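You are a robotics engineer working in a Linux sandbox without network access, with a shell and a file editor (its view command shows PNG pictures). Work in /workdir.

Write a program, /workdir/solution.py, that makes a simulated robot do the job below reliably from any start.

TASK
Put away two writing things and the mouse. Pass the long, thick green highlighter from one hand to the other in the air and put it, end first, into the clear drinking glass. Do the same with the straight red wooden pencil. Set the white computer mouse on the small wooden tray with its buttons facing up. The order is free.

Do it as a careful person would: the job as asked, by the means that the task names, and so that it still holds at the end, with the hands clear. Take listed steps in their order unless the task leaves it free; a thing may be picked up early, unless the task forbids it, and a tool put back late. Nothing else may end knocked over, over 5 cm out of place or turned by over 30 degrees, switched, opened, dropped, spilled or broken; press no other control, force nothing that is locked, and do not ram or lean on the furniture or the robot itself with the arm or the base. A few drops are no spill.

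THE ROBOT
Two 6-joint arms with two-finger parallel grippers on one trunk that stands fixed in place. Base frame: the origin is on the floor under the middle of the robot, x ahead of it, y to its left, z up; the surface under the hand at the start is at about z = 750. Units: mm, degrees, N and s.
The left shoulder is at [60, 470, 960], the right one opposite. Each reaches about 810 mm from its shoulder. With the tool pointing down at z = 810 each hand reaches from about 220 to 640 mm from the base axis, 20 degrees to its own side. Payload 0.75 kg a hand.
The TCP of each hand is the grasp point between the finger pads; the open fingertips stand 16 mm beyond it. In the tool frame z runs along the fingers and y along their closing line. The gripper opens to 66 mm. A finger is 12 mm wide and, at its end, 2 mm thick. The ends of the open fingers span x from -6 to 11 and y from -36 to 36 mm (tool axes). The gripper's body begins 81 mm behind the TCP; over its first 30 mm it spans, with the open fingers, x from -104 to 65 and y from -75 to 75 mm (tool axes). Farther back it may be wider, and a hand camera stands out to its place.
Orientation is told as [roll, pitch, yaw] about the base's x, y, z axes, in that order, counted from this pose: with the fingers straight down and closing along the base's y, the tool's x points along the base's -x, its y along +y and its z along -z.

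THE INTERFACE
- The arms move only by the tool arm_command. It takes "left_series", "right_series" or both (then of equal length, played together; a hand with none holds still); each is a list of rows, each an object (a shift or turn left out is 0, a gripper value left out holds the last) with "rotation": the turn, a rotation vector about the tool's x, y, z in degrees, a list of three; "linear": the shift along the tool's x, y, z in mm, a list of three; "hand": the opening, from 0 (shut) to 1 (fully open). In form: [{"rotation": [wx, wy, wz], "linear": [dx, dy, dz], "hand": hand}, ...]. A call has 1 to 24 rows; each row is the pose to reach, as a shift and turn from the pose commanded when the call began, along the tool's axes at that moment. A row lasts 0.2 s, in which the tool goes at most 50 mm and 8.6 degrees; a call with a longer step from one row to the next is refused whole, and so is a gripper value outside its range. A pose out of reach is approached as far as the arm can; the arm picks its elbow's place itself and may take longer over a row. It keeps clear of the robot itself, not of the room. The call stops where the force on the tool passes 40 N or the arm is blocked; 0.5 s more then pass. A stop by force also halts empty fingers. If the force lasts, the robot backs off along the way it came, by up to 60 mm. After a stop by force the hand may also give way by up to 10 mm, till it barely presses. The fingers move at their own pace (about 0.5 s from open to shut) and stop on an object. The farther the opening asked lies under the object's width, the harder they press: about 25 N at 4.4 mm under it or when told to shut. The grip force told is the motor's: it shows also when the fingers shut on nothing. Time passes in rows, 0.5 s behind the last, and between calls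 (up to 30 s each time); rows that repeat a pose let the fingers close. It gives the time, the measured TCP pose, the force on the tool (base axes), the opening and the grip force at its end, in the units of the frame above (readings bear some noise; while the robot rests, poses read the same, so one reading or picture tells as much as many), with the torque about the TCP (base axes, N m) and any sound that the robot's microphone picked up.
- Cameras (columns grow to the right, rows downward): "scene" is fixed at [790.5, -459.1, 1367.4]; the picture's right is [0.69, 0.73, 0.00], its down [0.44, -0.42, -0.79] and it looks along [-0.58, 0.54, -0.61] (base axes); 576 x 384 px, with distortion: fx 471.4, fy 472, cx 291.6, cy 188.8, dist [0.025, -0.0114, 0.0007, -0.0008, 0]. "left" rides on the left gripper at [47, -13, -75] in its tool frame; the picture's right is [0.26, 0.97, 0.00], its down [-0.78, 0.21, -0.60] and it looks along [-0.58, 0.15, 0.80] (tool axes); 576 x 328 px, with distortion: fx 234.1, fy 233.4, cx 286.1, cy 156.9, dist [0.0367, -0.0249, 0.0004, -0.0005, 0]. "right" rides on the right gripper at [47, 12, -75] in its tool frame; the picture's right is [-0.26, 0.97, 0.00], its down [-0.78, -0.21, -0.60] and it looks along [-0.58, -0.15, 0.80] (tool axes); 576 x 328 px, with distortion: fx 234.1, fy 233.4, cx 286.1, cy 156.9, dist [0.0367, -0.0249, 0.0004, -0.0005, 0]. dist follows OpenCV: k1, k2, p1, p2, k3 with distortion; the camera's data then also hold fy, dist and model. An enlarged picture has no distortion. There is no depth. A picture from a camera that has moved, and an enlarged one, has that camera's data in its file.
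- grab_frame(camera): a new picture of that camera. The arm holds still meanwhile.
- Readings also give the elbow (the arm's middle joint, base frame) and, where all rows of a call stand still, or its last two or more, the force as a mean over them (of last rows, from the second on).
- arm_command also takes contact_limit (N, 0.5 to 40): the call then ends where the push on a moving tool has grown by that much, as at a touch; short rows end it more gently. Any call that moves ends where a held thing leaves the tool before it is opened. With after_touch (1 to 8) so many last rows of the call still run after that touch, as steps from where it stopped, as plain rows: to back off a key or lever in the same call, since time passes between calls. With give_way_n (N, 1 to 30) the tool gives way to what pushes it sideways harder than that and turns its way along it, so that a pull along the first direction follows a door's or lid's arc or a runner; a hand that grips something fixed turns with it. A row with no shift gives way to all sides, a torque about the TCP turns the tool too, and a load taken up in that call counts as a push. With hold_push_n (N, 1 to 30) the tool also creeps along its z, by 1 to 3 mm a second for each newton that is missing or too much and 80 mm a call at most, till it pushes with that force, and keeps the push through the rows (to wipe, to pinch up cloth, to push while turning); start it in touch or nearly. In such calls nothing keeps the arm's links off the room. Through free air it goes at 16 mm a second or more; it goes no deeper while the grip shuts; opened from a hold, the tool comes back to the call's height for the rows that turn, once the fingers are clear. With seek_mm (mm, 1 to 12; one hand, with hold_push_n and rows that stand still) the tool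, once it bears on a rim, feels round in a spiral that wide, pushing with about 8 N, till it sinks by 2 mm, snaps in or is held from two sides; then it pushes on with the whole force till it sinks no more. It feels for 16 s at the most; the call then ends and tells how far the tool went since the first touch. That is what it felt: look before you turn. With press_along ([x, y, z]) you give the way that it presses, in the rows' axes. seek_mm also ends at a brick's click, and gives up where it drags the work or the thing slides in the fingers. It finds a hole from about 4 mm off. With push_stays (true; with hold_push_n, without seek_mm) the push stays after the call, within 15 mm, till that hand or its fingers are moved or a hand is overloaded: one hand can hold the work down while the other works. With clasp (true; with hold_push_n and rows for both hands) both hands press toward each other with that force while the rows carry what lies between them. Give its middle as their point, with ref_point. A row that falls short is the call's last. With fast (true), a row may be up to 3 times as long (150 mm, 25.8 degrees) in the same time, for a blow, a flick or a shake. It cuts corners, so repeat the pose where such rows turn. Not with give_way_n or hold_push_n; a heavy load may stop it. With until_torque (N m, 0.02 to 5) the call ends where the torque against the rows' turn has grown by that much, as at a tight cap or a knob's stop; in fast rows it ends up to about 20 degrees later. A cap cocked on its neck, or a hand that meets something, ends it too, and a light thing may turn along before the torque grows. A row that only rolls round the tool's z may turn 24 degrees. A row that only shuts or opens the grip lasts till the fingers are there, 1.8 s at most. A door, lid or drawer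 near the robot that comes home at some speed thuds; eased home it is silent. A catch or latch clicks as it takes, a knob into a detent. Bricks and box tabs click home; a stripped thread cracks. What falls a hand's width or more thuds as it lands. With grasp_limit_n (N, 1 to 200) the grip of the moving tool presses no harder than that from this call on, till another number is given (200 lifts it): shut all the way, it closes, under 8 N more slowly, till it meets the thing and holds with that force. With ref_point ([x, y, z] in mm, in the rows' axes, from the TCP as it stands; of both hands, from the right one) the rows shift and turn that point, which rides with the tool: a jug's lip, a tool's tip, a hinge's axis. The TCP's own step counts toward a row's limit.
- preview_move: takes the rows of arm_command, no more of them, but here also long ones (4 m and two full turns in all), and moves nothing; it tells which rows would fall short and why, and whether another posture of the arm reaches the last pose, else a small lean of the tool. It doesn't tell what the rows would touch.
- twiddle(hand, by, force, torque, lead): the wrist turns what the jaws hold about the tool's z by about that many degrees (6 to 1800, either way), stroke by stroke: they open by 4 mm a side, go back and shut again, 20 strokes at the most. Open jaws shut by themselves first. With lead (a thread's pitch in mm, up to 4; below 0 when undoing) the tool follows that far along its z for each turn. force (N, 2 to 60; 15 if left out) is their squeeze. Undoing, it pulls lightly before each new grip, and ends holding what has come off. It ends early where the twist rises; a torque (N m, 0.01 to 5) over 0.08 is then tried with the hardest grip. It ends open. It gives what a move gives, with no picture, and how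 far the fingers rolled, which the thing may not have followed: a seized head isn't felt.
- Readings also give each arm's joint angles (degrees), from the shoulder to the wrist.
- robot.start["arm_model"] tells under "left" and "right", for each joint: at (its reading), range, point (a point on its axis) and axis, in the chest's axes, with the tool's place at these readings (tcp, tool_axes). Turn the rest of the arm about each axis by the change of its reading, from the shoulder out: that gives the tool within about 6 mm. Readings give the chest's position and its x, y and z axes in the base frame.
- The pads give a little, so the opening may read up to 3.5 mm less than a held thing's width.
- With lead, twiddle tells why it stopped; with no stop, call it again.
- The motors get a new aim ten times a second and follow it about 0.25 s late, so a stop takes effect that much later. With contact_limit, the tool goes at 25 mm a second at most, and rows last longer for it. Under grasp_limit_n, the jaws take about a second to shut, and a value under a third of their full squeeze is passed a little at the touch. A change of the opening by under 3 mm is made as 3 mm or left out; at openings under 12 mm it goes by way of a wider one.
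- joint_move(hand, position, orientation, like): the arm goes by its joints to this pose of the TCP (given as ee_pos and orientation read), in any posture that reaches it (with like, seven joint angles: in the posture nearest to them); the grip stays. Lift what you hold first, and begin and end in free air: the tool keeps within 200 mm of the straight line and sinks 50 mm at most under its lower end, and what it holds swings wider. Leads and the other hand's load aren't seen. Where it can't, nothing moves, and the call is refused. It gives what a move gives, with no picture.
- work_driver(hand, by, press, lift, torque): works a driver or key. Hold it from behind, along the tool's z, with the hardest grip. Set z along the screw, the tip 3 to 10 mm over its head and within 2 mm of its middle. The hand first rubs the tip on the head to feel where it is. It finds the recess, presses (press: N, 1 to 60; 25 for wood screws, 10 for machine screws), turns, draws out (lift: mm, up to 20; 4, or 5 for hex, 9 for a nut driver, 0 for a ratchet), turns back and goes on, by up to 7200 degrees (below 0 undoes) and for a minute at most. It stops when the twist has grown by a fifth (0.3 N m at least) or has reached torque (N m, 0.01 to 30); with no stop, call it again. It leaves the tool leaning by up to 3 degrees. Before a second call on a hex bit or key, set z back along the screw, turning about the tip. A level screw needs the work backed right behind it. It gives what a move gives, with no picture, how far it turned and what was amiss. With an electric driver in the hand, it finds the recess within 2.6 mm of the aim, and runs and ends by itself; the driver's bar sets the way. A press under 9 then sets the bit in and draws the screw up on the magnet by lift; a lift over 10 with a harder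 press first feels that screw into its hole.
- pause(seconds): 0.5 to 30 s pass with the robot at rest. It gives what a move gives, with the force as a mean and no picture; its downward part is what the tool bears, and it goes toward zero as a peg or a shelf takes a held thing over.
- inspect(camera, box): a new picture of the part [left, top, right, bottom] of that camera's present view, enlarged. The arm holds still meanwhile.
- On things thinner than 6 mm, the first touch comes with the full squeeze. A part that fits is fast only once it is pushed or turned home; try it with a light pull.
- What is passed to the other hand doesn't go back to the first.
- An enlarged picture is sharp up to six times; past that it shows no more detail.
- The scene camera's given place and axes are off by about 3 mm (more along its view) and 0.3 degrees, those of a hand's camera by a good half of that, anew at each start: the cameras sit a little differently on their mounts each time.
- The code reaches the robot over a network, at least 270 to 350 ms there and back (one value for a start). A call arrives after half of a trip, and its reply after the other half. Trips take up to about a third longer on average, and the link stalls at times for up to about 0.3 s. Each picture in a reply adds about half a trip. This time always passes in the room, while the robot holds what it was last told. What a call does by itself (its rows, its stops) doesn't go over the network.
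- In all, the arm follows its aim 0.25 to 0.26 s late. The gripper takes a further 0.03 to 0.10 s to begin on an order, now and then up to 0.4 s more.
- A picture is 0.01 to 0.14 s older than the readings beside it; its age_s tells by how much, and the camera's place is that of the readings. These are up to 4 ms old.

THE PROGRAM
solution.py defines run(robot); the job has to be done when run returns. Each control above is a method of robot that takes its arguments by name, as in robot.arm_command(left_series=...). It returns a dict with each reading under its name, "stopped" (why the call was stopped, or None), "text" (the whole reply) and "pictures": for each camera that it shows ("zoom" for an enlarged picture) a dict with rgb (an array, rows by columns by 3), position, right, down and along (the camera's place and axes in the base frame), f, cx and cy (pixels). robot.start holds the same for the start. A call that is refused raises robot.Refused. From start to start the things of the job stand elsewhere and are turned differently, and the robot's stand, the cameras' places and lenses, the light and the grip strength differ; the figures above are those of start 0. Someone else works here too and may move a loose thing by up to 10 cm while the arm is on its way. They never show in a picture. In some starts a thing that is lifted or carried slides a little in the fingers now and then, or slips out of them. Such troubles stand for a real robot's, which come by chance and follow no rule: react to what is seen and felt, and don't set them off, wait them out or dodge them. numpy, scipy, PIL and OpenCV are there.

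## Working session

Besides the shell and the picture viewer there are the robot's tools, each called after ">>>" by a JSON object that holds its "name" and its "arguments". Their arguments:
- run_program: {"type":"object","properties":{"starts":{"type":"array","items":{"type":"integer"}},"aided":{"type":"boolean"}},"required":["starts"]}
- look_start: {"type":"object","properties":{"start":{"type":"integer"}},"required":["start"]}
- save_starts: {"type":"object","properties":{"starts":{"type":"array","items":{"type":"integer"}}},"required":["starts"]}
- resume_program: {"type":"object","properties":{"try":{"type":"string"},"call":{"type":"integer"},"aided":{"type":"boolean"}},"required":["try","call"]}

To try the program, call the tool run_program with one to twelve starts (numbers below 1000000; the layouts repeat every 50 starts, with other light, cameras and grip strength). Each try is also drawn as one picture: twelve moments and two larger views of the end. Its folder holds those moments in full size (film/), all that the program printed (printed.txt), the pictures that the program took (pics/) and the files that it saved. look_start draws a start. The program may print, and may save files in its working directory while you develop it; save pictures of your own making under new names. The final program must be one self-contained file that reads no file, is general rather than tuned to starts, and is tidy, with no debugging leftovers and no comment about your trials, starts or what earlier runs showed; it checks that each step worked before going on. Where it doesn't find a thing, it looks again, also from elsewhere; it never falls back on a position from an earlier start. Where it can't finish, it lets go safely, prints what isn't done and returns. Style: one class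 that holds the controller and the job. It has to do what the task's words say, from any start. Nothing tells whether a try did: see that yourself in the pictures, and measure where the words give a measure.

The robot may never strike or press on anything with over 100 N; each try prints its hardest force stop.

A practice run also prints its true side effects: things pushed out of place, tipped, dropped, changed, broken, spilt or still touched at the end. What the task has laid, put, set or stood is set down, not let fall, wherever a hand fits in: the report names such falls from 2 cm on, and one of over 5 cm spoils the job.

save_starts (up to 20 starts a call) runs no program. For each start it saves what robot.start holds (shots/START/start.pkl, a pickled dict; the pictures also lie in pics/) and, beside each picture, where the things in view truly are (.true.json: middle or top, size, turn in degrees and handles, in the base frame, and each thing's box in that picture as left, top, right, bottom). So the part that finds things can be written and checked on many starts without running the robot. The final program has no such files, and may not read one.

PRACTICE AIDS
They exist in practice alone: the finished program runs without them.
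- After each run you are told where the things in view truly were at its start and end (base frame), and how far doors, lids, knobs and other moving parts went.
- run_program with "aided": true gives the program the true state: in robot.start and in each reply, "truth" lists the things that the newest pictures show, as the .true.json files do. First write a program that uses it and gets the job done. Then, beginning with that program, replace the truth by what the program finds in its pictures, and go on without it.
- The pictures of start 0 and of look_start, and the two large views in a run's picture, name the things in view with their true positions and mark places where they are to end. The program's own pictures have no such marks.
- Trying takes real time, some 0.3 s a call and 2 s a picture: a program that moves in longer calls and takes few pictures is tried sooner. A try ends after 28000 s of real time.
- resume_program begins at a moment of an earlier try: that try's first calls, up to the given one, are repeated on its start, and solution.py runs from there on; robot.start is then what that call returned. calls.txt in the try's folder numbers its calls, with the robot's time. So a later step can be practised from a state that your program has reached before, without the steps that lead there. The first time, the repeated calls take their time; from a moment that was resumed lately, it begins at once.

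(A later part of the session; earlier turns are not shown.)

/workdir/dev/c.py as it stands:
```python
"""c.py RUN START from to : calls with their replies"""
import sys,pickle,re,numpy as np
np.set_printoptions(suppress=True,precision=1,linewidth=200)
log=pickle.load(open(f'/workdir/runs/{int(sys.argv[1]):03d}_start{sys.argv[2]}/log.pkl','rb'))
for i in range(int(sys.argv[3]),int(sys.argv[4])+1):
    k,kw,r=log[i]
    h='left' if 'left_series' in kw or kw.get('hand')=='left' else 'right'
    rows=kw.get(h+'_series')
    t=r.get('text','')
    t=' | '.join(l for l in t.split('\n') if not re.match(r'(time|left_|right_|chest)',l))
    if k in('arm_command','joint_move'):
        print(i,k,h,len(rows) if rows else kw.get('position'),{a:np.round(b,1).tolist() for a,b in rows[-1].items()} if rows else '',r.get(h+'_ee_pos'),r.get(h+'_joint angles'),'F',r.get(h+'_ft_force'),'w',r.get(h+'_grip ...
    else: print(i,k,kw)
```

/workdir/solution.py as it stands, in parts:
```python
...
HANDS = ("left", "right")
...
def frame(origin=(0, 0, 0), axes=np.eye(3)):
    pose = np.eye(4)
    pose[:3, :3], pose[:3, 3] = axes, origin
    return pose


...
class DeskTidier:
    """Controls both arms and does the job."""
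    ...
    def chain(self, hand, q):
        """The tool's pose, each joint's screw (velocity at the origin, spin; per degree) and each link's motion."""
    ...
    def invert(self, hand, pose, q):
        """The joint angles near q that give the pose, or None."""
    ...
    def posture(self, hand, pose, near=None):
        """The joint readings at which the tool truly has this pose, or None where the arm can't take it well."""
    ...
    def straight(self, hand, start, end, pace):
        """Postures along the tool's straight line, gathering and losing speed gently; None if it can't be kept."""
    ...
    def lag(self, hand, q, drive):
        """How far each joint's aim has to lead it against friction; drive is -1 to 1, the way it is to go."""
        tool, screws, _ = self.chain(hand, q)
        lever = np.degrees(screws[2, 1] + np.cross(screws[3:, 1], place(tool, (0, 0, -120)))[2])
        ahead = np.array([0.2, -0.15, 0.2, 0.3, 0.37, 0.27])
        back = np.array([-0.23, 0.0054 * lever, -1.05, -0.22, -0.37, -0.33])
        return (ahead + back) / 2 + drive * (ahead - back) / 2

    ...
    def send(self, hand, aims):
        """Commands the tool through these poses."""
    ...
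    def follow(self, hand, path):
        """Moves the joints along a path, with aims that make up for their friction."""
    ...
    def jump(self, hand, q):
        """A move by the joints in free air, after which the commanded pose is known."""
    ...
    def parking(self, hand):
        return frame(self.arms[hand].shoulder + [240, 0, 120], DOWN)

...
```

>>> {"name": "run_program", "arguments": {"starts": [1,13,27,14,17,23], "aided": true}}

```text
start 1: the program ran to its end; ended at 482 s after 258 calls; force stops 0; side effects: none; picture: runs/014_start1/film.png
truly, at the start (base frame, mm): highlighter middle [346.0, 266.0, 758.0], turned 4.0 degrees; drinking glass middle [393.0, -76.0, 796.0], turned 66.0 degrees; pencil middle [377.0, 142.0, 754.0], turned -174.0 degrees; computer mouse middle [386.0, 39.0, 761.0], turned -112.0 degrees; wooden tray middle [368.0, -214.0, 756.0], turned 155.0 degrees; menu mouse button middle [411.0, 14.0, 761.0], slid to -0.0 (shut 0.0, open 1.0); main mouse button middle [421.0, 39.0, 761.0], slid to -0.0 (shut 0.0, open 1.0); sponge middle [590.0, -200.0, 766.0]; cassette middle [565.0, 200.0, 756.0], turned -87.0 degrees; patch lead plug middle [531.0, 307.0, 755.0], turned -11.0 degrees; recorder stop key middle [605.0, 326.0, 806.0], slid to -0.0 (shut 0.0, open 3.0); recorder forward key middle [605.0, 353.0, 806.0], slid to -0.0 (shut 0.0, open 3.0)
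truly, at the end (base frame, mm): highlighter middle [400.0, -91.0, 820.0], turned -61.0 degrees; drinking glass middle [393.0, -76.0, 796.0], turned 66.0 degrees; pencil middle [375.0, -60.0, 831.0], turned -23.0 degrees; computer mouse middle [369.0, -215.0, 768.0], turned 66.0 degrees; wooden tray middle [369.0, -214.0, 756.0], turned 155.0 degrees; menu mouse button middle [344.0, -189.0, 769.0], slid to -0.0 (shut 0.0, open 1.0); scroll wheel middle [343.0, -203.0, 771.0], turned to -0.0 degrees (shut 0.0, open 360.0); main mouse button middle [333.0, -213.0, 769.0], slid to -0.0 (shut 0.0, open 1.0); sponge middle [590.0, -200.0, 766.0]; patch lead middle [543.0, 429.0, 753.0]; recorder record key middle [605.0, 434.0, 806.0], slid to -0.0 (shut 0.0, open 3.0); patch lead plug middle [547.0, 548.0, 755.0], turned -171.0 degrees; recorder play key middle [605.0, 407.0, 806.0], slid to -0.0 (shut 0.0, open 3.0); recorder rewind key middle [605.0, 380.0, 806.0], slid to -0.0 (shut 0.0, open 3.0); recorder forward key middle [605.0, 353.0, 806.0], slid to -0.0 (shut 0.0, open 3.0); patch lead plug middle [531.0, 307.0, 755.0], turned -11.0 degrees
truly, parts that move: menu mouse button slides from 0 (shut) to 1 (open) mm: -0 at the start, -0 to -0 on the way, -0 at the end; main mouse button slides from 0 (shut) to 1 (open) mm: -0 at the start, -0 to -0 on the way, -0 at the end; recorder stop key slides from 0 (shut) to 3 (open) mm: -0 at the start, -0 to -0 on the way, -0 at the end; recorder forward key slides from 0 (shut) to 3 (open) mm: -0 at the start, -0 to -0 on the way, -0 at the end; recorder record key slides from 0 (shut) to 3 (open) mm: -0 at the start, -0 to -0 on the way, -0 at the end; recorder play key slides from 0 (shut) to 3 (open) mm: -0 at the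 start, -0 to -0 on the way, -0 at the end; recorder rewind key slides from 0 (shut) to 3 (open) mm: -0 at the start, -0 to -0 on the way, -0 at the end; scroll wheel turns from 0 (shut) to 360 (open) degrees: -0 at the start, -0 to -0 on the way, -0 at the end
All three things are put away.

start 13: the program ran to its end; ended at 488 s after 281 calls; force stops 0; side effects: none; picture: runs/014_start13/film.png
truly, at the start (base frame, mm): highlighter middle [472.0, 371.0, 758.0], turned 120.0 degrees; drinking glass middle [483.0, -3.0, 796.0], turned 147.0 degrees; pencil middle [340.0, 243.0, 754.0], turned 170.0 degrees; computer mouse middle [343.0, 113.0, 761.0], turned -127.0 degrees; wooden tray middle [339.0, -128.0, 756.0], turned 42.0 degrees; menu mouse button middle [361.0, 83.0, 761.0], slid to -0.0 (shut 0.0, open 1.0); scroll wheel middle [365.0, 96.0, 763.0], turned to -0.0 degrees (shut 0.0, open 360.0); main mouse button middle [377.0, 104.0, 761.0], slid to -0.0 (shut 0.0, open 1.0); recorder forward key middle [605.0, 353.0, 806.0], slid to -0.0 (shut 0.0, open 3.0); recorder rewind key middle [605.0, 380.0, 806.0], slid to -0.0 (shut 0.0, open 3.0); recorder stop key middle [605.0, 326.0, 806.0], slid to -0.0 (shut 0.0, open 3.0); recorder play key middle [605.0, 407.0, 806.0], slid to -0.0 (shut 0.0, open 3.0); recorder record key middle [605.0, 434.0, 806.0], slid to -0.0 (shut 0.0, open 3.0); patch lead plug middle [531.0, 307.0, 755.0], turned -11.0 degrees; patch lead middle [543.0, 429.0, 753.0]; recorder lid middle [677.0, 380.0, 808.0], turned to -0.0 degrees (shut 0.0, open 95.0)
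truly, at the end (base frame, mm): highlighter middle [468.0, -5.0, 819.0], turned 3.0 degrees; drinking glass middle [483.0, -3.0, 796.0], turned 147.0 degrees; pencil middle [500.0, -21.0, 831.0], turned 110.0 degrees; computer mouse middle [342.0, -126.0, 769.0], turned 133.0 degrees; wooden tray middle [341.0, -126.0, 756.0], turned 43.0 degrees; patch lead middle [543.0, 429.0, 753.0]; recorder record key middle [605.0, 434.0, 806.0], slid to -0.0 (shut 0.0, open 3.0); recorder play key middle [605.0, 407.0, 806.0], slid to -0.0 (shut 0.0, open 3.0); patch lead plug middle [547.0, 548.0, 755.0], turned -171.0 degrees; recorder rewind key middle [605.0, 380.0, 806.0], slid to -0.0 (shut 0.0, open 3.0); recorder forward key middle [605.0, 353.0, 806.0], slid to -0.0 (shut 0.0, open 3.0); patch lead plug middle [531.0, 307.0, 755.0], turned -11.0 degrees; recorder stop key middle [605.0, 326.0, 806.0], slid to -0.0 (shut 0.0, open 3.0); main mouse button middle [326.0, -158.0, 769.0], slid to -0.0 (shut 0.0, open 1.0); scroll wheel middle [321.0, -145.0, 771.0], turned to -0.0 degrees (shut 0.0, open 360.0)
truly, parts that move: menu mouse button slides from 0 (shut) to 1 (open) mm: -0 at the start, -0 to -0 on the way, -0 at the end; scroll wheel turns from 0 (shut) to 360 (open) degrees: -0 at the start, -0 to -0 on the way, -0 at the end; main mouse button slides from 0 (shut) to 1 (open) mm: -0 at the start, -0 to -0 on the way, -0 at the end; recorder forward key slides from 0 (shut) to 3 (open) mm: -0 at the start, -0 to -0 on the way, -0 at the end; recorder rewind key slides from 0 (shut) to 3 (open) mm: -0 at the start, -0 to -0 on the way, -0 at the end; recorder stop key slides from 0 (shut) to 3 (open) mm: -0 at the start, -0 to -0 on the way, -0 at the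 end; recorder play key slides from 0 (shut) to 3 (open) mm: -0 at the start, -0 to -0 on the way, -0 at the end; recorder record key slides from 0 (shut) to 3 (open) mm: -0 at the start, -0 to -0 on the way, -0 at the end
the highlighter has left the left hand
All three things are put away.

start 27: the program ran to its end; ended at 436 s after 250 calls; force stops 0; side effects: none; picture: runs/014_start27/film.png
truly, at the start (base frame, mm): highlighter middle [487.0, 197.0, 758.0], turned -87.0 degrees; drinking glass middle [526.0, -110.0, 796.0], turned -1.0 degrees; pencil middle [377.0, 292.0, 754.0], turned 40.0 degrees; computer mouse middle [377.0, 78.0, 761.0], turned -107.0 degrees; wooden tray middle [373.0, -119.0, 756.0], turned -131.0 degrees; main mouse button middle [412.0, 81.0, 761.0], slid to -0.0 (shut 0.0, open 1.0); scroll wheel middle [404.0, 70.0, 763.0], turned to -0.0 degrees (shut 0.0, open 360.0); menu mouse button middle [404.0, 55.0, 761.0], slid to -0.0 (shut 0.0, open 1.0); patch lead plug middle [581.0, 307.0, 755.0], turned -11.0 degrees; cassette middle [615.0, 200.0, 756.0], turned -87.0 degrees; recorder stop key middle [655.0, 326.0, 806.0], slid to -0.0 (shut 0.0, open 3.0); recorder forward key middle [655.0, 353.0, 806.0], slid to -0.0 (shut 0.0, open 3.0); recorder rewind key middle [655.0, 380.0, 806.0], slid to -0.0 (shut 0.0, open 3.0); recorder play key middle [655.0, 407.0, 806.0], slid to -0.0 (shut 0.0, open 3.0); patch lead middle [593.0, 429.0, 753.0]; recorder record key middle [655.0, 434.0, 806.0], slid to -0.0 (shut 0.0, open 3.0)
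truly, at the end (base frame, mm): highlighter middle [513.0, -105.0, 818.0], turned 148.0 degrees; drinking glass middle [526.0, -110.0, 796.0], turned -1.0 degrees; pencil middle [544.0, -127.0, 831.0], turned 115.0 degrees; computer mouse middle [377.0, -119.0, 767.0], turned -41.0 degrees; wooden tray middle [376.0, -119.0, 756.0], turned -131.0 degrees; patch lead middle [593.0, 429.0, 753.0]; patch lead plug middle [597.0, 548.0, 755.0], turned -171.0 degrees
truly, parts that move: main mouse button slides from 0 (shut) to 1 (open) mm: -0 at the start, -0 to -0 on the way, -0 at the end; scroll wheel turns from 0 (shut) to 360 (open) degrees: -0 at the start, -0 to -0 on the way, -0 at the end; menu mouse button slides from 0 (shut) to 1 (open) mm: -0 at the start, -0 to -0 on the way, -0 at the end; recorder stop key slides from 0 (shut) to 3 (open) mm: -0 at the start, -0 to -0 on the way, -0 at the end; recorder forward key slides from 0 (shut) to 3 (open) mm: -0 at the start, -0 to -0 on the way, -0 at the end; recorder rewind key slides from 0 (shut) to 3 (open) mm: -0 at the start, -0 to -0 on the way, -0 at the end; recorder play key slides from 0 (shut) to 3 (open) mm: -0 at the start, -0 to -0 on the way, -0 at the end; recorder record key slides from 0 (shut) to 3 (open) mm: -0 at the start, -0 to -0 on the way, -0 at the end
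All three things are put away.

start 14: the program ran to its end; ended at 456 s after 270 calls; force stops 0; side effects: none; picture: runs/014_start14/film.png
truly, at the start (base frame, mm): highlighter middle [454.0, 330.0, 758.0], turned 143.0 degrees; drinking glass middle [489.0, -177.0, 796.0], turned -8.0 degrees; pencil middle [376.0, 192.0, 754.0], turned 176.0 degrees; computer mouse middle [428.0, 68.0, 761.0], turned 132.0 degrees; wooden tray middle [350.0, -148.0, 756.0], turned -32.0 degrees; main mouse button middle [412.0, 36.0, 761.0], slid to -0.0 (shut 0.0, open 1.0); scroll wheel middle [407.0, 49.0, 763.0], turned to -0.0 degrees (shut 0.0, open 360.0); menu mouse button middle [395.0, 56.0, 761.0], slid to -0.0 (shut 0.0, open 1.0); cassette middle [565.0, 200.0, 756.0], turned -87.0 degrees; patch lead plug middle [531.0, 307.0, 755.0], turned -11.0 degrees; recorder stop key middle [605.0, 326.0, 806.0], slid to -0.0 (shut 0.0, open 3.0); recorder forward key middle [605.0, 353.0, 806.0], slid to -0.0 (shut 0.0, open 3.0); recorder rewind key middle [605.0, 380.0, 806.0], slid to -0.0 (shut 0.0, open 3.0); sponge middle [590.0, -200.0, 766.0]; recorder play key middle [605.0, 407.0, 806.0], slid to -0.0 (shut 0.0, open 3.0); patch lead middle [543.0, 429.0, 753.0]
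truly, at the end (base frame, mm): highlighter middle [497.0, -193.0, 820.0], turned 120.0 degrees; drinking glass middle [489.0, -177.0, 796.0], turned -8.0 degrees; pencil middle [474.0, -158.0, 831.0], turned -28.0 degrees; computer mouse middle [350.0, -146.0, 768.0], turned 57.0 degrees; wooden tray middle [351.0, -146.0, 756.0], turned -33.0 degrees; scroll wheel middle [327.0, -131.0, 772.0], turned to 0.0 degrees (shut 0.0, open 360.0); main mouse button middle [315.0, -139.0, 769.0], slid to -0.0 (shut 0.0, open 1.0); menu mouse button middle [330.0, -117.0, 770.0], slid to -0.0 (shut 0.0, open 1.0); sponge middle [590.0, -200.0, 766.0]; notebook cover middle [700.0, -420.0, 762.0], turned to -0.0 degrees (shut 0.0, open 178.0); notebook middle [700.0, -420.0, 755.0], turned 94.0 degrees; patch lead middle [543.0, 429.0, 753.0]; recorder record key middle [605.0, 434.0, 806.0], slid to -0.0 (shut 0.0, open 3.0); patch lead plug middle [547.0, 548.0, 755.0], turned -171.0 degrees; recorder play key middle [605.0, 407.0, 806.0], slid to -0.0 (shut 0.0, open 3.0); recorder rewind key middle [605.0, 380.0, 806.0], slid to -0.0 (shut 0.0, open 3.0)
truly, parts that move: main mouse button slides from 0 (shut) to 1 (open) mm: -0 at the start, -0 to -0 on the way, -0 at the end; scroll wheel turns from 0 (shut) to 360 (open) degrees: -0 at the start, -0 to -0 on the way, 0 at the end; menu mouse button slides from 0 (shut) to 1 (open) mm: -0 at the start, -0 to -0 on the way, -0 at the end; recorder stop key slides from 0 (shut) to 3 (open) mm: -0 at the start, -0 to -0 on the way, -0 at the end; recorder forward key slides from 0 (shut) to 3 (open) mm: -0 at the start, -0 to -0 on the way, -0 at the end; recorder rewind key slides from 0 (shut) to 3 (open) mm: -0 at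 the start, -0 to -0 on the way, -0 at the end; recorder play key slides from 0 (shut) to 3 (open) mm: -0 at the start, -0 to -0 on the way, -0 at the end; recorder record key slides from 0 (shut) to 3 (open) mm: -0 at the start, -0 to -0 on the way, -0 at the end
the mouse has left the right hand
the pencil is not where it was expected
All three things are put away.

start 17: the program ran to its end; ended at 414 s after 230 calls; force stops 0; side effects: none; picture: runs/014_start17/film.png
truly, at the start (base frame, mm): highlighter middle [402.0, 310.0, 758.0], turned -97.0 degrees; drinking glass middle [475.0, -184.0, 796.0], turned -175.0 degrees; pencil middle [285.0, 257.0, 754.0], turned -84.0 degrees; computer mouse middle [452.0, 49.0, 761.0], turned 101.0 degrees; wooden tray middle [346.0, -72.0, 756.0], turned -175.0 degrees; main mouse button middle [423.0, 30.0, 761.0], slid to -0.0 (shut 0.0, open 1.0); menu mouse button middle [417.0, 56.0, 761.0], slid to -0.0 (shut 0.0, open 1.0); patch lead plug middle [531.0, 307.0, 755.0], turned -11.0 degrees; recorder stop key middle [605.0, 326.0, 806.0], slid to -0.0 (shut 0.0, open 3.0); cassette middle [565.0, 200.0, 756.0], turned -87.0 degrees; recorder forward key middle [605.0, 353.0, 806.0], slid to -0.0 (shut 0.0, open 3.0); recorder rewind key middle [605.0, 380.0, 806.0], slid to -0.0 (shut 0.0, open 3.0); recorder play key middle [605.0, 407.0, 806.0], slid to -0.0 (shut 0.0, open 3.0); recorder record key middle [605.0, 434.0, 806.0], slid to -0.0 (shut 0.0, open 3.0); patch lead middle [543.0, 429.0, 753.0]; recorder lid middle [677.0, 380.0, 808.0], turned to -0.0 degrees (shut 0.0, open 95.0)
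truly, at the end (base frame, mm): highlighter middle [463.0, -177.0, 818.0], turned -28.0 degrees; drinking glass middle [475.0, -184.0, 796.0], turned -175.0 degrees; pencil middle [499.0, -191.0, 833.0], turned 10.0 degrees; computer mouse middle [345.0, -71.0, 768.0], turned 95.0 degrees; wooden tray middle [345.0, -71.0, 756.0], turned -175.0 degrees; patch lead middle [543.0, 429.0, 753.0]; recorder rewind key middle [605.0, 380.0, 806.0], slid to -0.0 (shut 0.0, open 3.0); recorder forward key middle [605.0, 353.0, 806.0], slid to -0.0 (shut 0.0, open 3.0); patch lead plug middle [531.0, 307.0, 755.0], turned -11.0 degrees; recorder stop key middle [605.0, 326.0, 806.0], slid to -0.0 (shut 0.0, open 3.0)
truly, parts that move: main mouse button slides from 0 (shut) to 1 (open) mm: -0 at the start, -0 to -0 on the way, -0 at the end; menu mouse button slides from 0 (shut) to 1 (open) mm: -0 at the start, -0 to -0 on the way, -0 at the end; recorder stop key slides from 0 (shut) to 3 (open) mm: -0 at the start, -0 to -0 on the way, -0 at the end; recorder forward key slides from 0 (shut) to 3 (open) mm: -0 at the start, -0 to -0 on the way, -0 at the end; recorder rewind key slides from 0 (shut) to 3 (open) mm: -0 at the start, -0 to -0 on the way, -0 at the end; recorder play key slides from 0 (shut) to 3 (open) mm: -0 at the start, -0 to -0 on the way, -0 at the end; recorder record key slides from 0 (shut) to 3 (open) mm: -0 at the start, -0 to -0 on the way, -0 at the end; recorder lid turns from 0 (shut) to 95 (open) degrees: -0 at the start, -0 to -0 on the way, -0 at the end
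All three things are put away.

start 23: the program ran to its end; ended at 404 s after 226 calls; force stops 0; side effects: none; picture: runs/014_start23/film.png
truly, at the start (base frame, mm): highlighter middle [487.0, 255.0, 758.0], turned 101.0 degrees; drinking glass middle [568.0, -115.0, 796.0], turned 53.0 degrees; pencil middle [383.0, 251.0, 754.0], turned -122.0 degrees; computer mouse middle [447.0, -18.0, 761.0], turned -25.0 degrees; wooden tray middle [481.0, -256.0, 756.0], turned 27.0 degrees; main mouse button middle [448.0, 17.0, 761.0], slid to -0.0 (shut 0.0, open 1.0); menu mouse button middle [473.0, 6.0, 761.0], slid to -0.0 (shut 0.0, open 1.0); patch lead plug middle [581.0, 257.0, 755.0], turned -11.0 degrees; cassette middle [615.0, 150.0, 756.0], turned -87.0 degrees; recorder stop key middle [655.0, 276.0, 806.0], slid to -0.0 (shut 0.0, open 3.0); recorder forward key middle [655.0, 303.0, 806.0], slid to -0.0 (shut 0.0, open 3.0); recorder rewind key middle [655.0, 330.0, 806.0], slid to -0.0 (shut 0.0, open 3.0)
truly, at the end (base frame, mm): highlighter middle [555.0, -105.0, 819.0], turned -27.0 degrees; drinking glass middle [568.0, -115.0, 796.0], turned 54.0 degrees; pencil middle [545.0, -115.0, 831.0], turned -18.0 degrees; computer mouse middle [481.0, -254.0, 768.0], turned -62.0 degrees; wooden tray middle [481.0, -255.0, 756.0], turned 27.0 degrees; scroll wheel middle [506.0, -241.0, 772.0], turned to -0.0 degrees (shut 0.0, open 360.0); menu mouse button middle [516.0, -251.0, 770.0], slid to -0.0 (shut 0.0, open 1.0); patch lead plug middle [597.0, 498.0, 755.0], turned -171.0 degrees; main mouse button middle [504.0, -227.0, 769.0], slid to -0.0 (shut 0.0, open 1.0)
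truly, parts that move: main mouse button slides from 0 (shut) to 1 (open) mm: -0 at the start, -0 to -0 on the way, -0 at the end; menu mouse button slides from 0 (shut) to 1 (open) mm: -0 at the start, -0 to -0 on the way, -0 at the end; recorder stop key slides from 0 (shut) to 3 (open) mm: -0 at the start, -0 to -0 on the way, -0 at the end; recorder forward key slides from 0 (shut) to 3 (open) mm: -0 at the start, -0 to -0 on the way, -0 at the end; recorder rewind key slides from 0 (shut) to 3 (open) mm: -0 at the start, -0 to -0 on the way, -0 at the end; scroll wheel turns from 0 (shut) to 360 (open) degrees: -0 at the start, -0 to -0 on the way, -0 at the end; recorder play key slides from 0 (shut) to 3 (open) mm: -0 at the start, -0 to -0 on the way, -0 at the end; recorder record key slides from 0 (shut) to 3 (open) mm: -0 at the start, -0 to -0 on the way, -0 at the end
All three things are put away.
```

```bash
cd /workdir && python3 dev/s.py 14 | cut -c1-200; for s in 13 14; do n=$(grep -m1 "has left" runs/014_start$s/dbg.txt | sed 's/^\[\([0-9]*\).*/\1/'); echo "--- $s $n"; python3 dev/c.py 14 $s $((n-4)) $((n+1)) 400; done
```

```text
== 014_start1
[71 133s] DONE set_aside ['mouse'] cpu 0
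[197 358s] slide left [356.3 139.8 762.9] miss [-0.2 -1.   4.6] [ 0.2 -0.2  0.2] q [49 36 97 -3 47 53] w 22.0 F [-2.3, 1.9, 15.8] cpu 0.0
[257 479s]   adopt mouse scene True [ 371.1 -214.9  759. ] sup 0.97 (array([ 371. , -215.3,  758.5]), [-0.91, 0.41, 0.01])
[258 479s]   adopt pencil scene True [419.2 -76.3 835.1] sup 0.00 (array([379.8, -63.2, 834.5]), [0.6, -0.27, -0.75])
== 014_start13
[64 120s] DONE set_aside ['mouse'] cpu 0
[125 214s] STOP stopped in row 5 (left hand): the held thing left the tool; the commanded pose is now the measured one
[125 214s]   !! send ['left'] the highlighter has left the left hand
[127 218s] slide left [463.8 391.3 859.2] miss [ 4.8 -0.6  8.6] [-1.2 -1.   0.2] q [ 10  19 103   3  56 -48] w 12.1 F [-1.1, -0.3, -8.9] cpu 0.0
[279 484s]   adopt highlighter scene True [494.8  -3.2 818.7] sup 0.00 (array([470.5,  -4.9, 817.4]), [0.5, 0.01, -0.87])
[280 484s]   adopt mouse scene True [ 342.3 -127.3  759. ] sup 0.00 (array([ 342.6, -127.1,  757.9]), [-0.73, -0.68, -0.0])
[281 484s]   adopt pencil scene True [509.4  -3.2 835.2] sup 0.00 (array([503. , -21.2, 833.8]), [-0.21, 0.56, -0.8])
== 014_start14
[55 99s] slide right [432.   68.8 790.3] miss [-0.2 -1.5 -5.8] [-0.   0.3  0.1] q [57 63 41 -6 57 20] w 65.9 F [3.4, 5.8, 5.1] cpu 0.0
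[67 114s] STOP stopped in row 5 (right hand): the held thing left the tool; the commanded pose is now the measured one
[67 114s]   !! send ['right'] the mouse has left the right hand
[69 118s] slide right [414.1  54.5 860.4] miss [-0.4  2.7 17.4] [-0.6 -1.2  0.4] q [58 49 50 -6 60 21] w 12.0 F [11.6, 17.5, -4.7] cpu 0.0
[85 146s] slide right [430.9  69.4 790.2] miss [-2.4 -3.7 -7.3] [ 0.4  1.1 -0.1] q [57 63 42 -6 57 18] w 65.7 F [-17.7, -25.5, 2.9] cpu 0.0
[123 201s] slide left [435.  345.8 763. ] miss [ 2.5 -1.3  4.4] [-0.1 -0.8 -0.1] q [ 21  30 110  -6  40 -18] w 30.9 F [-10.5, 3.0, 12.4] cpu 0.0
[187 308s]   !! verify [] the pencil is not where it was expected
[193 315s]   adopt pencil scene True [390. 114. 754.] sup 1.00 (array([396.8, 114. , 754. ]), [-1.0, 0.01, -0.0])
[207 338s] slide left [376.1 113.5 763. ] miss [ 0.8 -0.1  4.2] [ 0.3 -0.3 -0.2] q [51 41 87 -7 51 49] w 22.5 F [-10.1, 11.7, 11.8] cpu 0.0
[246 410s] slid penc [0.2 0.1 4.1] 0 deg
[269 453s]   adopt mouse scene True [ 354.5 -146.3  759. ] sup 0.00 (array([ 354. , -146.5,  758.7]), [-0.85, 0.53, 0.02])
[270 453s]   adopt pencil scene True [ 517.1 -177.1  835.2] sup 0.00 (array([ 479.6, -161.5,  835.4]), [0.55, -0.3, -0.78])
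== 014_start17
[95 167s] slide left [399.9 287.2 763. ] miss [1.5 0.2 4.4] [ 0.7 -0.1 -0. ] q [ 27  28 113   2  38 108] w 31.6 F [3.7, -1.6, 18.1] cpu 0.0
[228 410s]   adopt highlighter scene True [ 488.2 -184.7  818.7] sup 0.00 (array([ 467.4, -177.3,  817. ]), [0.45, -0.22, -0.87])
[229 410s]   adopt mouse scene True [347.5 -71.2 759. ] sup 1.00 (array([347. , -70. , 758.9]), [-1.0, -0.08, 0.02])
[230 410s]   adopt pencil scene True [ 502.6 -184.7  835.1] sup 0.00 (array([ 503.6, -188.5,  835.9]), [0.58, 0.11, 0.81])
== 014_start23
[53 100s] slide right [445.1 -19.7 789.4] miss [0.9 1.7 4.6] [-0.  -0.6  0.1] q [ 48  53  56   4  61 -17] w 65.9 F [10.0, 10.9, -5.9] cpu 0.0
[97 164s] slide left [480.9 280.6 763. ] miss [ 3.8 -0.9  4.2] [-0.3 -0.2 -0. ] q [ 24  39  91   2  50 -51] w 32.0 F [-20.1, 10.0, 12.7] cpu 0.0
[223 399s]   adopt pencil scene True [ 594.4 -113.3  835.2] sup 0.00 (array([ 545.3, -113.1,  834.9]), [0.49, -0.12, -0.86])
[224 399s]   adopt highlighter scene True [ 579.8 -113.3  818.7] sup 0.00 (array([ 557.7, -103.6,  818.7]), [0.4, -0.2, -0.89])
[225 399s]   adopt mouse scene True [ 482.4 -253.3  759.1] sup 0.00 (array([ 483.4, -253.5,  759.9]), [0.88, 0.47, 0.01])
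[226 399s]   adopt pencil scene True [ 594.4 -113.3  835.2] sup 0.00 (array([ 545.2, -113.2,  835. ]), [0.5, -0.12, -0.86])
== 014_start27
[63 115s] DONE set_aside ['mouse'] cpu 0
[230 399s] slid penc [ 3.8  0.1 -2. ] -3 deg
[231 399s] slid penc [-3.3  0.9  3.6] 3 deg
[242 417s] slide right [ 564.6 -188.3  931.1] miss [-2.  -0.3 -4.3] [-0.4  0.5  0. ] q [ 11  45  66  67  76 -96] w 24.1 F [9.6, 3.2, -7.5] cpu 0.0
[248 432s]   adopt highlighter scene True [ 535.7 -111.5  818.9] sup 0.00 (array([ 512.6, -106.1,  819.4]), [-0.46, 0.28, 0.84])
[249 432s]   adopt mouse scene True [ 376.1 -120.7  759. ] sup 0.00 (array([ 379.1, -120.4,  759.1]), [0.65, 0.76, 0.06])
[250 432s]   adopt pencil scene True [ 550.2 -111.4  835.3] sup 0.00 (array([ 543.6, -131.2,  834.8]), [-0.44, 0.23, -0.87])
--- 13 125
121 grab_frame {'camera': 'left'}
122 arm_command left 3 {'linear': [7.9, -7.1, 19.8], 'rotation': [1.1, 1.1, -0.1]} [462.4, 392.4, 766.3] [10.1, 30.9, 0.0, 106.6, 2.5, 42.0, -47.7] F [5.6, -1.1, 17.6] w 31.0 left joints allow a turn about the tool's z of: [120.0, -220.0]
123 arm_command left 2 {'linear': [-6.1, 5.2, -13.6], 'rotation': [-1.2, -1.4, 0.5]} [462.2, 392.2, 766.5] [10.1, 30.8, 0.0, 106.6, 2.6, 42.1, -47.8] F [-4.1, 0.1, -1.1] w 31.0 left joints allow a turn about the tool's z of: [120.0, -220.0]
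124 arm_command left 3 {'hand': 0.0} [462.4, 392.1, 766.7] [10.1, 30.8, 0.0, 106.6, 2.6, 42.1, -48.0] F [-4.5, -0.3, -0.4] w 15.6 left joints allow a turn about the tool's z of: [120.0, -220.0]
125 arm_command left 5 {'linear': [-6.1, 3.1, -46.3], 'rotation': [-0.7, -1.1, 0.4]} [464.4, 390.9, 803.7] [10.1, 26.1, 0.0, 105.7, 2.8, 47.4, -48.1] F [-0.9, 0.1, -0.4] w 0.0 left joints allow a turn about the tool's z of: [120.0, -220.0] | stopped in row 5 (left hand): the held thing left the tool; the commanded pose is now the measured one
126 arm_command left 3 {'hand': 0.2} [464.4, 390.8, 803.7] [10.1, 26.1, 0.0, 105.7, 2.8, 47.4, -48.1] F [-1.9, -0.1, 0.0] w 12.1 left joints allow a turn about the tool's z of: [120.0, -220.0]
--- 14 67
63 grab_frame {'camera': 'right'}
64 arm_command right 2 {'linear': [-14.0, 0.2, -21.3], 'rotation': [-0.9, -2.7, 0.3]} [427.8, 65.1, 768.4] [57.1, 63.5, 0.0, 42.8, -6.5, 54.4, 20.6] F [12.6, 18.0, -7.9] w 65.9 right joints allow a turn about the tool's z of: [150.0, -190.0]
65 arm_command right 2 {'linear': [9.4, -2.6, 11.8], 'rotation': [0.2, 1.2, -0.2]} [426.9, 63.5, 766.9] [57.1, 63.4, 0.0, 43.4, -6.6, 54.3, 20.6] F [0.0, -0.2, -2.6] w 65.9 right joints allow a turn about the tool's z of: [150.0, -190.0]
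66 arm_command right 3 {'hand': 0.0} [426.6, 63.2, 767.2] [57.1, 63.3, 0.0, 43.4, -6.6, 54.5, 20.7] F [-6.3, -9.8, -0.4] w 56.8 right joints allow a turn about the tool's z of: [150.0, -190.0]
67 arm_command right 5 {'linear': [-22.1, 2.5, -51.5], 'rotation': [-0.6, -1.3, -0.0]} [426.2, 64.2, 806.2] [57.1, 59.9, 0.0, 42.5, -6.0, 58.7, 19.8] F [-5.6, -7.2, -0.4] w 0.0 right joints allow a turn about the tool's z of: [150.0, -190.0] | heard: click, click | stopped in row 5 (right hand): the held thing left the tool; the commanded pose is now the measured one
68 arm_command right 3 {'hand': 0.2} [426.9, 65.2, 807.6] [57.1, 59.9, 0.0, 42.3, -6.0, 58.6, 19.8] F [7.9, 13.0, 1.4] w 12.0 right joints allow a turn about the tool's z of: [150.0, -190.0]
```

```bash
cd /workdir && python3 dev/lagdata.py 14 14 48 66;  python3 dev/lagdata.py 14 14 78 92; python3 dev/lagdata.py 14 23 46 58
```

```text
49 r 3 q [57.23 61.48 39.12] dq [ 0.   -0.09  0.17  0.06 -0.22 -0.02] lag [ 0.23 -0.99  0.32 -0.21 -0.54  0.07] band2 -3.31 -0.1499999999999999
50 r 4 q [56.81 63.07 40.64] dq [-0.42  1.59  1.52 -0.37 -3.15  0.26] lag [-0.05 -0.42 -0.1  -0.45 -0.21  0.42] band2 -3.3 -0.1499999999999999
51 r 2 q [56.91 62.54 40.59] dq [ 0.1  -0.53 -0.05 -0.57  0.03 -0.04] lag [ 0.29 -3.06 -1.25 -0.11  0.48  0.17] band2 -3.31 -0.1499999999999999
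52 r 2 q [56.97 63.37 39.48] dq [ 0.07  0.83 -1.11  0.71  0.69  0.14] lag [ 0.32 -0.71 -0.41 -0.07 -0.07  0.03] band2 -3.31 -0.1499999999999999
53 r 2 q [56.85 63.32 40.3 ] dq [-0.12 -0.05  0.83 -0.15 -0.73 -0.16] lag [ 0.14 -3.83  0.28 -0.44 -0.22  0.19] band2 -3.31 -0.1499999999999999
54 r 2 q [56.82 62.46 40.11] dq [-0.03 -0.86 -0.2  -0.3   0.64 -0.07] lag [ 0.38 -3.49 -0.14 -0.36 -0.13  0.26] band2 -3.31 -0.1499999999999999
55 r 3 q [56.91 63.17 40.7 ] dq [ 0.09  0.71  0.59  0.23 -0.87  0.28] lag [ 0.48 -0.52 -0.13 -0.11  0.01  0.28] band2 -3.3 -0.1499999999999999
57 r 3 q [56.97 64.27 41.47] dq [ 0.07  1.1   0.78 -0.34 -1.59  0.52] lag [ 0.27 -0.29 -0.4  -0.19 -0.24 -0.02] band2 -3.3 -0.1499999999999999
58 r 2 q [57.   63.98 41.39] dq [ 0.03 -0.29 -0.08  0.11 -0.18 -0.83] lag [ 0.31 -3.14 -1.57 -0.04  0.68  0.21] band2 -3.3 -0.1499999999999999
59 r 2 q [56.91 64.52 40.56] dq [-0.09  0.54 -0.84  0.13  0.26  0.19] lag [ 0.12 -0.53 -1.25 -0.17  0.72  0.63] band2 -3.31 -0.1499999999999999
60 r 2 q [56.93 63.24 42.98] dq [ 0.03 -1.28  2.42 -0.36 -0.95  0.81] lag [ 0.31 -2.4  -1.89 -0.06  0.99  0.18] band2 -3.29 -0.1499999999999999
61 r 2 q [56.96 63.99 42.04] dq [ 0.02  0.75 -0.94  0.55  0.25 -0.87] lag [ 0.41  0.03 -2.23 -0.1   1.12  0.1 ] band2 -3.29 -0.1499999999999999
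62 r 2 q [57.05 64.52 40.69] dq [ 0.09  0.53 -1.35 -0.08  1.06 -0.03] lag [ 0.42 -0.32 -1.49 -0.53  0.65  0.73] band2 -3.3 -0.1499999999999999
64 r 2 q [57.13 63.55 42.77] dq [ 0.09 -0.97  2.08 -0.34 -1.77  0.46] lag [ 0.13 -2.66 -1.11 -0.23  0.43  0.35] band2 -3.29 -0.1499999999999999
65 r 2 q [57.12 63.29 43.54] dq [-0.01 -0.26  0.77 -0.03 -0.3  -0.04] lag [-0.01 -1.46 -1.2   0.07  0.3   0.01] band2 -3.28 -0.1499999999999999
66 r 3 q [57.15 63.34 43.33] dq [ 0.02  0.05 -0.21 -0.02  0.38  0.02] lag [-0.03 -1.51 -0.98  0.09 -0.08 -0.01] band2 -3.28 -0.1499999999999999
79 r 3 q [57.03 60.33 41.41] dq [ 0.02  0.11 -0.25 -0.    0.13  0.01] lag [ 0.16 -0.26 -1.38  0.08  0.37 -0.14] band2 -3.29 -0.1499999999999999
80 r 4 q [56.78 62.22 41.25] dq [-0.25  1.89 -0.16 -0.43 -2.57 -0.15] lag [-0.19 -0.15 -0.84 -0.07 -0.2  -0.15] band2 -3.3 -0.1499999999999999
81 r 2 q [56.76 62.28 42.49] dq [-0.03  0.06  1.24  0.13 -0.09  0.02] lag [ 0.05 -1.78 -0.83  0.32  0.63  0.14] band2 -3.29 -0.1499999999999999
82 r 2 q [56.78 62.31 42.29] dq [ 0.02  0.04 -0.2   0.15  0.33  0.02] lag [ 0.24 -1.81 -1.88 -0.09  0.56  0.12] band2 -3.29 -0.1499999999999999
83 r 2 q [56.77 61.74 41.35] dq [-0.01 -0.57 -0.94 -0.24 -0.39 -0.02] lag [ 0.04 -2.82 -1.53 -0.1   0.31  0.13] band2 -3.31 -0.1499999999999999
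84 r 3 q [56.9  61.94 43.32] dq [ 0.13  0.2   1.97  0.08 -0.22  0.18] lag [ 0.12  0.14 -1.67  0.08  0.92 -0.05] band2 -3.28 -0.1499999999999999
85 r 2 q [56.89 62.56 41.96] dq [-0.02  0.63 -1.36 -0.18  0.89  0.11] lag [-0.29 -0.18 -1.56  0.26  0.56 -0.16] band2 -3.29 -0.1499999999999999
87 r 3 q [56.81 63.93 41.5 ] dq [-0.08  1.36 -0.46  0.02 -2.39  0.25] lag [-0.18 -0.55 -0.47  0.09 -0.25  0.12] band2 -3.3 -0.1499999999999999
88 r 2 q [56.8  63.36 42.81] dq [-0.01 -0.57  1.31 -0.06  0.21  0.1 ] lag [ 0.04 -3.12 -0.53  0.15  0.28 -0.28] band2 -3.29 -0.1499999999999999
89 r 2 q [56.95 63.36 42.74] dq [ 0.15  0.   -0.07  0.11 -0.8  -0.22] lag [ 0.1   0.03 -1.72  0.04  0.71 -0.06] band2 -3.29 -0.1499999999999999
90 r 2 q [56.74 63.57 42.42] dq [-0.21  0.21 -0.32  0.13  0.19  0.01] lag [-0.12  0.02 -2.01 -0.08  0.89 -0.06] band2 -3.3 -0.1499999999999999
91 r 2 q [56.89 63.61 41.98] dq [ 0.14  0.04 -0.43 -0.3   0.69 -0.  ] lag [ 0.17 -1.78 -1.94 -0.05  0.72 -0.06] band2 -3.3 -0.1499999999999999
47 r 3 q [47.96 52.18 55.33] dq [ 0.03  0.1  -0.23 -0.01  0.13  0.04] lag [ 0.16 -0.52 -0.51  0.11 -0.22 -0.25] band2 -3.09 -0.1499999999999999
48 r 4 q [47.98 54.15 56.4 ] dq [ 0.02  1.97  1.07 -0.3  -3.26  0.06] lag [ 0.09 -0.52  0.26 -0.05 -0.23  0.34] band2 -3.09 -0.1499999999999999
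49 r 2 q [47.79 54.13 56.19] dq [-0.19 -0.02 -0.22  0.15  0.69  0.16] lag [-0.15 -3.43 -0.15  0.32 -0.19 -0.11] band2 -3.08 -0.1499999999999999
50 r 2 q [47.96 53.7  56.34] dq [ 0.17 -0.43  0.16 -0.06 -0.37  0.2 ] lag [ 0.11 -3.35  0.32  0.12 -0.57 -0.31] band2 -3.09 -0.1499999999999999
51 r 2 q [47.85 54.37 56.19] dq [-0.11  0.67 -0.15 -0.03 -0.22 -0.32] lag [-0.21 -0.73  0.58  0.14 -0.55 -0.29] band2 -3.09 -0.1499999999999999
52 r 2 q [47.84 54.11 56.39] dq [-0.01 -0.26  0.19 -0.06  0.57  0.03] lag [ 0.02 -3.41  0.67  0.2  -0.56 -0.02] band2 -3.08 -0.1499999999999999
53 r 2 q [47.85 53.4  56.38] dq [ 0.01 -0.71 -0.01  0.41 -0.63  0.03] lag [ 0.01 -3.03 -0.34  0.06 -0.3  -0.05] band2 -3.09 -0.1499999999999999
55 r 4 q [47.86 55.75 56.61] dq [ 0.01  2.34  0.24  0.06 -1.53 -0.56] lag [-0.02 -0.58  0.32  0.11 -0.49 -0.14] band2 -3.08 -0.1499999999999999
56 r 2 q [47.84 55.74 56.6 ] dq [-0.02 -0.01 -0.02 -0.17 -0.12 -0.03] lag [-0.   -3.5   0.46 -0.24 -0.52  0.19] band2 -3.08 -0.1499999999999999
57 r 2 q [47.87 55.29 56.58] dq [ 0.03 -0.45 -0.02 -0.11  0.02  0.11] lag [-0.03 -3.46  0.61  0.12 -0.04  0.08] band2 -3.09 -0.1499999999999999
58 r 2 q [47.85 55.2  56.93] dq [-0.02 -0.09  0.34  0.02  0.06 -0.04] lag [-0.01 -1.49  0.41  0.1  -0.1   0.12] band2 -3.08 -0.1499999999999999
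```

```bash
cd /workdir && cp solution.py /tmp/keep.py && cat src/[a-g]_*.py > solution.py && cat >> solution.py <<'EOF'

def run(robot):
    np.set_printoptions(suppress=True,precision=2,linewidth=200)
    s=DeskTidier(robot); rng=np.random.default_rng(1)
    for h in HANDS: s.jump(h,s.posture(h,s.parking(h)))
    h='right'; arm=s.arms[h]
    prof={'step':[1,1],'ease4':[.6,.85,.95,1,1],'ease7':[.35,.6,.77,.88,.95,.985,1,1],'lin8':list(np.linspace(0,1,9)[1:])+[1]}
    for q0 in ([50,48,42,-6,70,20],[30,22,95,0,60,0]):
        q0=np.array(q0,float); s.follow(h,s.straight(h,arm.q,q0,26)); base=s.chain(h,q0)[0]; print('z',base[2,3])
        for name,shares in prof.items():
            E=[];Q=[]
            for k in range(12):
                pose=frame(rng.normal(size=3)*2.5)@base
                goal=s.invert(h,pose,q0); error=goal-arm.q
                drive=np.where(np.abs(error)>[0.05,0.07,0.08,0.12,0.12,0.25],np.sign(error),0)
                a0=s.invert(h,arm.command,arm.q); a1=goal+s.lag(h,goal,drive)
                s.send(h,[s.chain(h,a0+(a1-a0)*x)[0] for x in shares])
                E.append(s.chain(h,arm.q)[0][:3,3]-pose[:3,3]); Q.append((arm.q-goal)*drive)
            print(name,'rms',np.sqrt(np.mean(np.square(E),0)),'over',np.mean(Q,0),'sd',np.std(Q,0))
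EOF
```

```text
(no output)
```

>>> {"name": "run_program", "arguments": {"starts": [14], "aided": true}}

```text
start 14: the program ran to its end; ended at 209 s after 101 calls; force stops 0; side effects: none; picture: runs/015_start14/film.png
truly, at the start (base frame, mm): highlighter middle [454.0, 330.0, 758.0], turned 143.0 degrees; drinking glass middle [489.0, -177.0, 796.0], turned -8.0 degrees; pencil middle [376.0, 192.0, 754.0], turned 176.0 degrees; computer mouse middle [428.0, 68.0, 761.0], turned 132.0 degrees; wooden tray middle [350.0, -148.0, 756.0], turned -32.0 degrees; main mouse button middle [412.0, 36.0, 761.0], slid to -0.0 (shut 0.0, open 1.0); scroll wheel middle [407.0, 49.0, 763.0], turned to -0.0 degrees (shut 0.0, open 360.0); menu mouse button middle [395.0, 56.0, 761.0], slid to -0.0 (shut 0.0, open 1.0); cassette middle [565.0, 200.0, 756.0], turned -87.0 degrees; patch lead plug middle [531.0, 307.0, 755.0], turned -11.0 degrees; recorder stop key middle [605.0, 326.0, 806.0], slid to -0.0 (shut 0.0, open 3.0); recorder forward key middle [605.0, 353.0, 806.0], slid to -0.0 (shut 0.0, open 3.0); recorder rewind key middle [605.0, 380.0, 806.0], slid to -0.0 (shut 0.0, open 3.0); sponge middle [590.0, -200.0, 766.0]; recorder play key middle [605.0, 407.0, 806.0], slid to -0.0 (shut 0.0, open 3.0); patch lead middle [543.0, 429.0, 753.0]
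truly, at the end (base frame, mm): highlighter middle [454.0, 330.0, 758.0], turned 143.0 degrees; drinking glass middle [489.0, -177.0, 796.0], turned -8.0 degrees; pencil middle [376.0, 192.0, 754.0], turned 176.0 degrees; computer mouse middle [428.0, 68.0, 761.0], turned 132.0 degrees; wooden tray middle [350.0, -148.0, 756.0], turned -32.0 degrees; sponge middle [590.0, -200.0, 766.0]; main mouse button middle [412.0, 36.0, 761.0], slid to -0.0 (shut 0.0, open 1.0); scroll wheel middle [407.0, 49.0, 763.0], turned to -0.0 degrees (shut 0.0, open 360.0); notebook cover middle [700.0, -420.0, 762.0], turned to -0.0 degrees (shut 0.0, open 178.0); menu mouse button middle [395.0, 56.0, 761.0], slid to -0.0 (shut 0.0, open 1.0); notebook middle [700.0, -420.0, 755.0], turned 94.0 degrees; rechargeable battery middle [700.0, 10.0, 757.0], turned -90.0 degrees; right spring contact middle [785.0, -74.0, 776.0], slid to -0.0 (shut 0.0, open 3.0); rechargeable battery middle [700.0, 40.0, 757.0], turned -90.0 degrees; patch lead middle [543.0, 429.0, 753.0]; recorder record key middle [605.0, 434.0, 806.0], slid to -0.0 (shut 0.0, open 3.0)
truly, parts that move: main mouse button slides from 0 (shut) to 1 (open) mm: -0 at the start, -0 to -0 on the way, -0 at the end; scroll wheel turns from 0 (shut) to 360 (open) degrees: -0 at the start, -0 to -0 on the way, -0 at the end; menu mouse button slides from 0 (shut) to 1 (open) mm: -0 at the start, -0 to -0 on the way, -0 at the end; recorder stop key slides from 0 (shut) to 3 (open) mm: -0 at the start, -0 to -0 on the way, -0 at the end; recorder forward key slides from 0 (shut) to 3 (open) mm: -0 at the start, -0 to -0 on the way, -0 at the end; recorder rewind key slides from 0 (shut) to 3 (open) mm: -0 at the start, -0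 to -0 on the way, -0 at the end; recorder play key slides from 0 (shut) to 3 (open) mm: -0 at the start, -0 to -0 on the way, -0 at the end; recorder record key slides from 0 (shut) to 3 (open) mm: -0 at the start, -0 to -0 on the way, -0 at the end
z 929.8092280319388
step rms [1.5  1.35 3.75] over [ 0.02  0.11  0.12  0.07 -0.01 -0.03] sd [0.13 0.59 1.26 0.14 0.64 0.18]
ease4 rms [1.02 0.66 2.81] over [0.03 0.24 0.27 0.02 0.14 0.  ] sd [0.1  0.24 0.4  0.11 0.26 0.07]
ease7 rms [0.69 0.79 3.  ] over [ 0.02  0.24  0.4   0.03  0.22 -0.02] sd [0.08 0.19 0.46 0.13 0.29 0.16]
lin8 rms [0.68 0.82 3.69] over [0.07 0.24 0.35 0.12 0.2  0.11] sd [0.07 0.22 0.35 0.17 0.28 0.16]
z 880.1564718477175
step rms [1.2  1.05 1.25] over [0.   0.07 0.24 0.07 0.09 0.05] sd [0.1  0.19 0.32 0.14 0.3  0.24]
ease4 rms [1.42 0.91 1.48] over [0.05 0.04 0.26 0.06 0.15 0.09] sd [0.09 0.12 0.26 0.11 0.2  0.11]
ease7 rms [1.28 1.04 1.54] over [0.09 0.03 0.27 0.03 0.28 0.1 ] sd [0.1  0.14 0.25 0.07 0.26 0.14]
lin8 rms [1.2  0.91 1.41] over [ 0.02  0.03  0.15  0.03  0.15 -0.01] sd [0.09 0.17 0.22 0.08 0.19 0.07]
```

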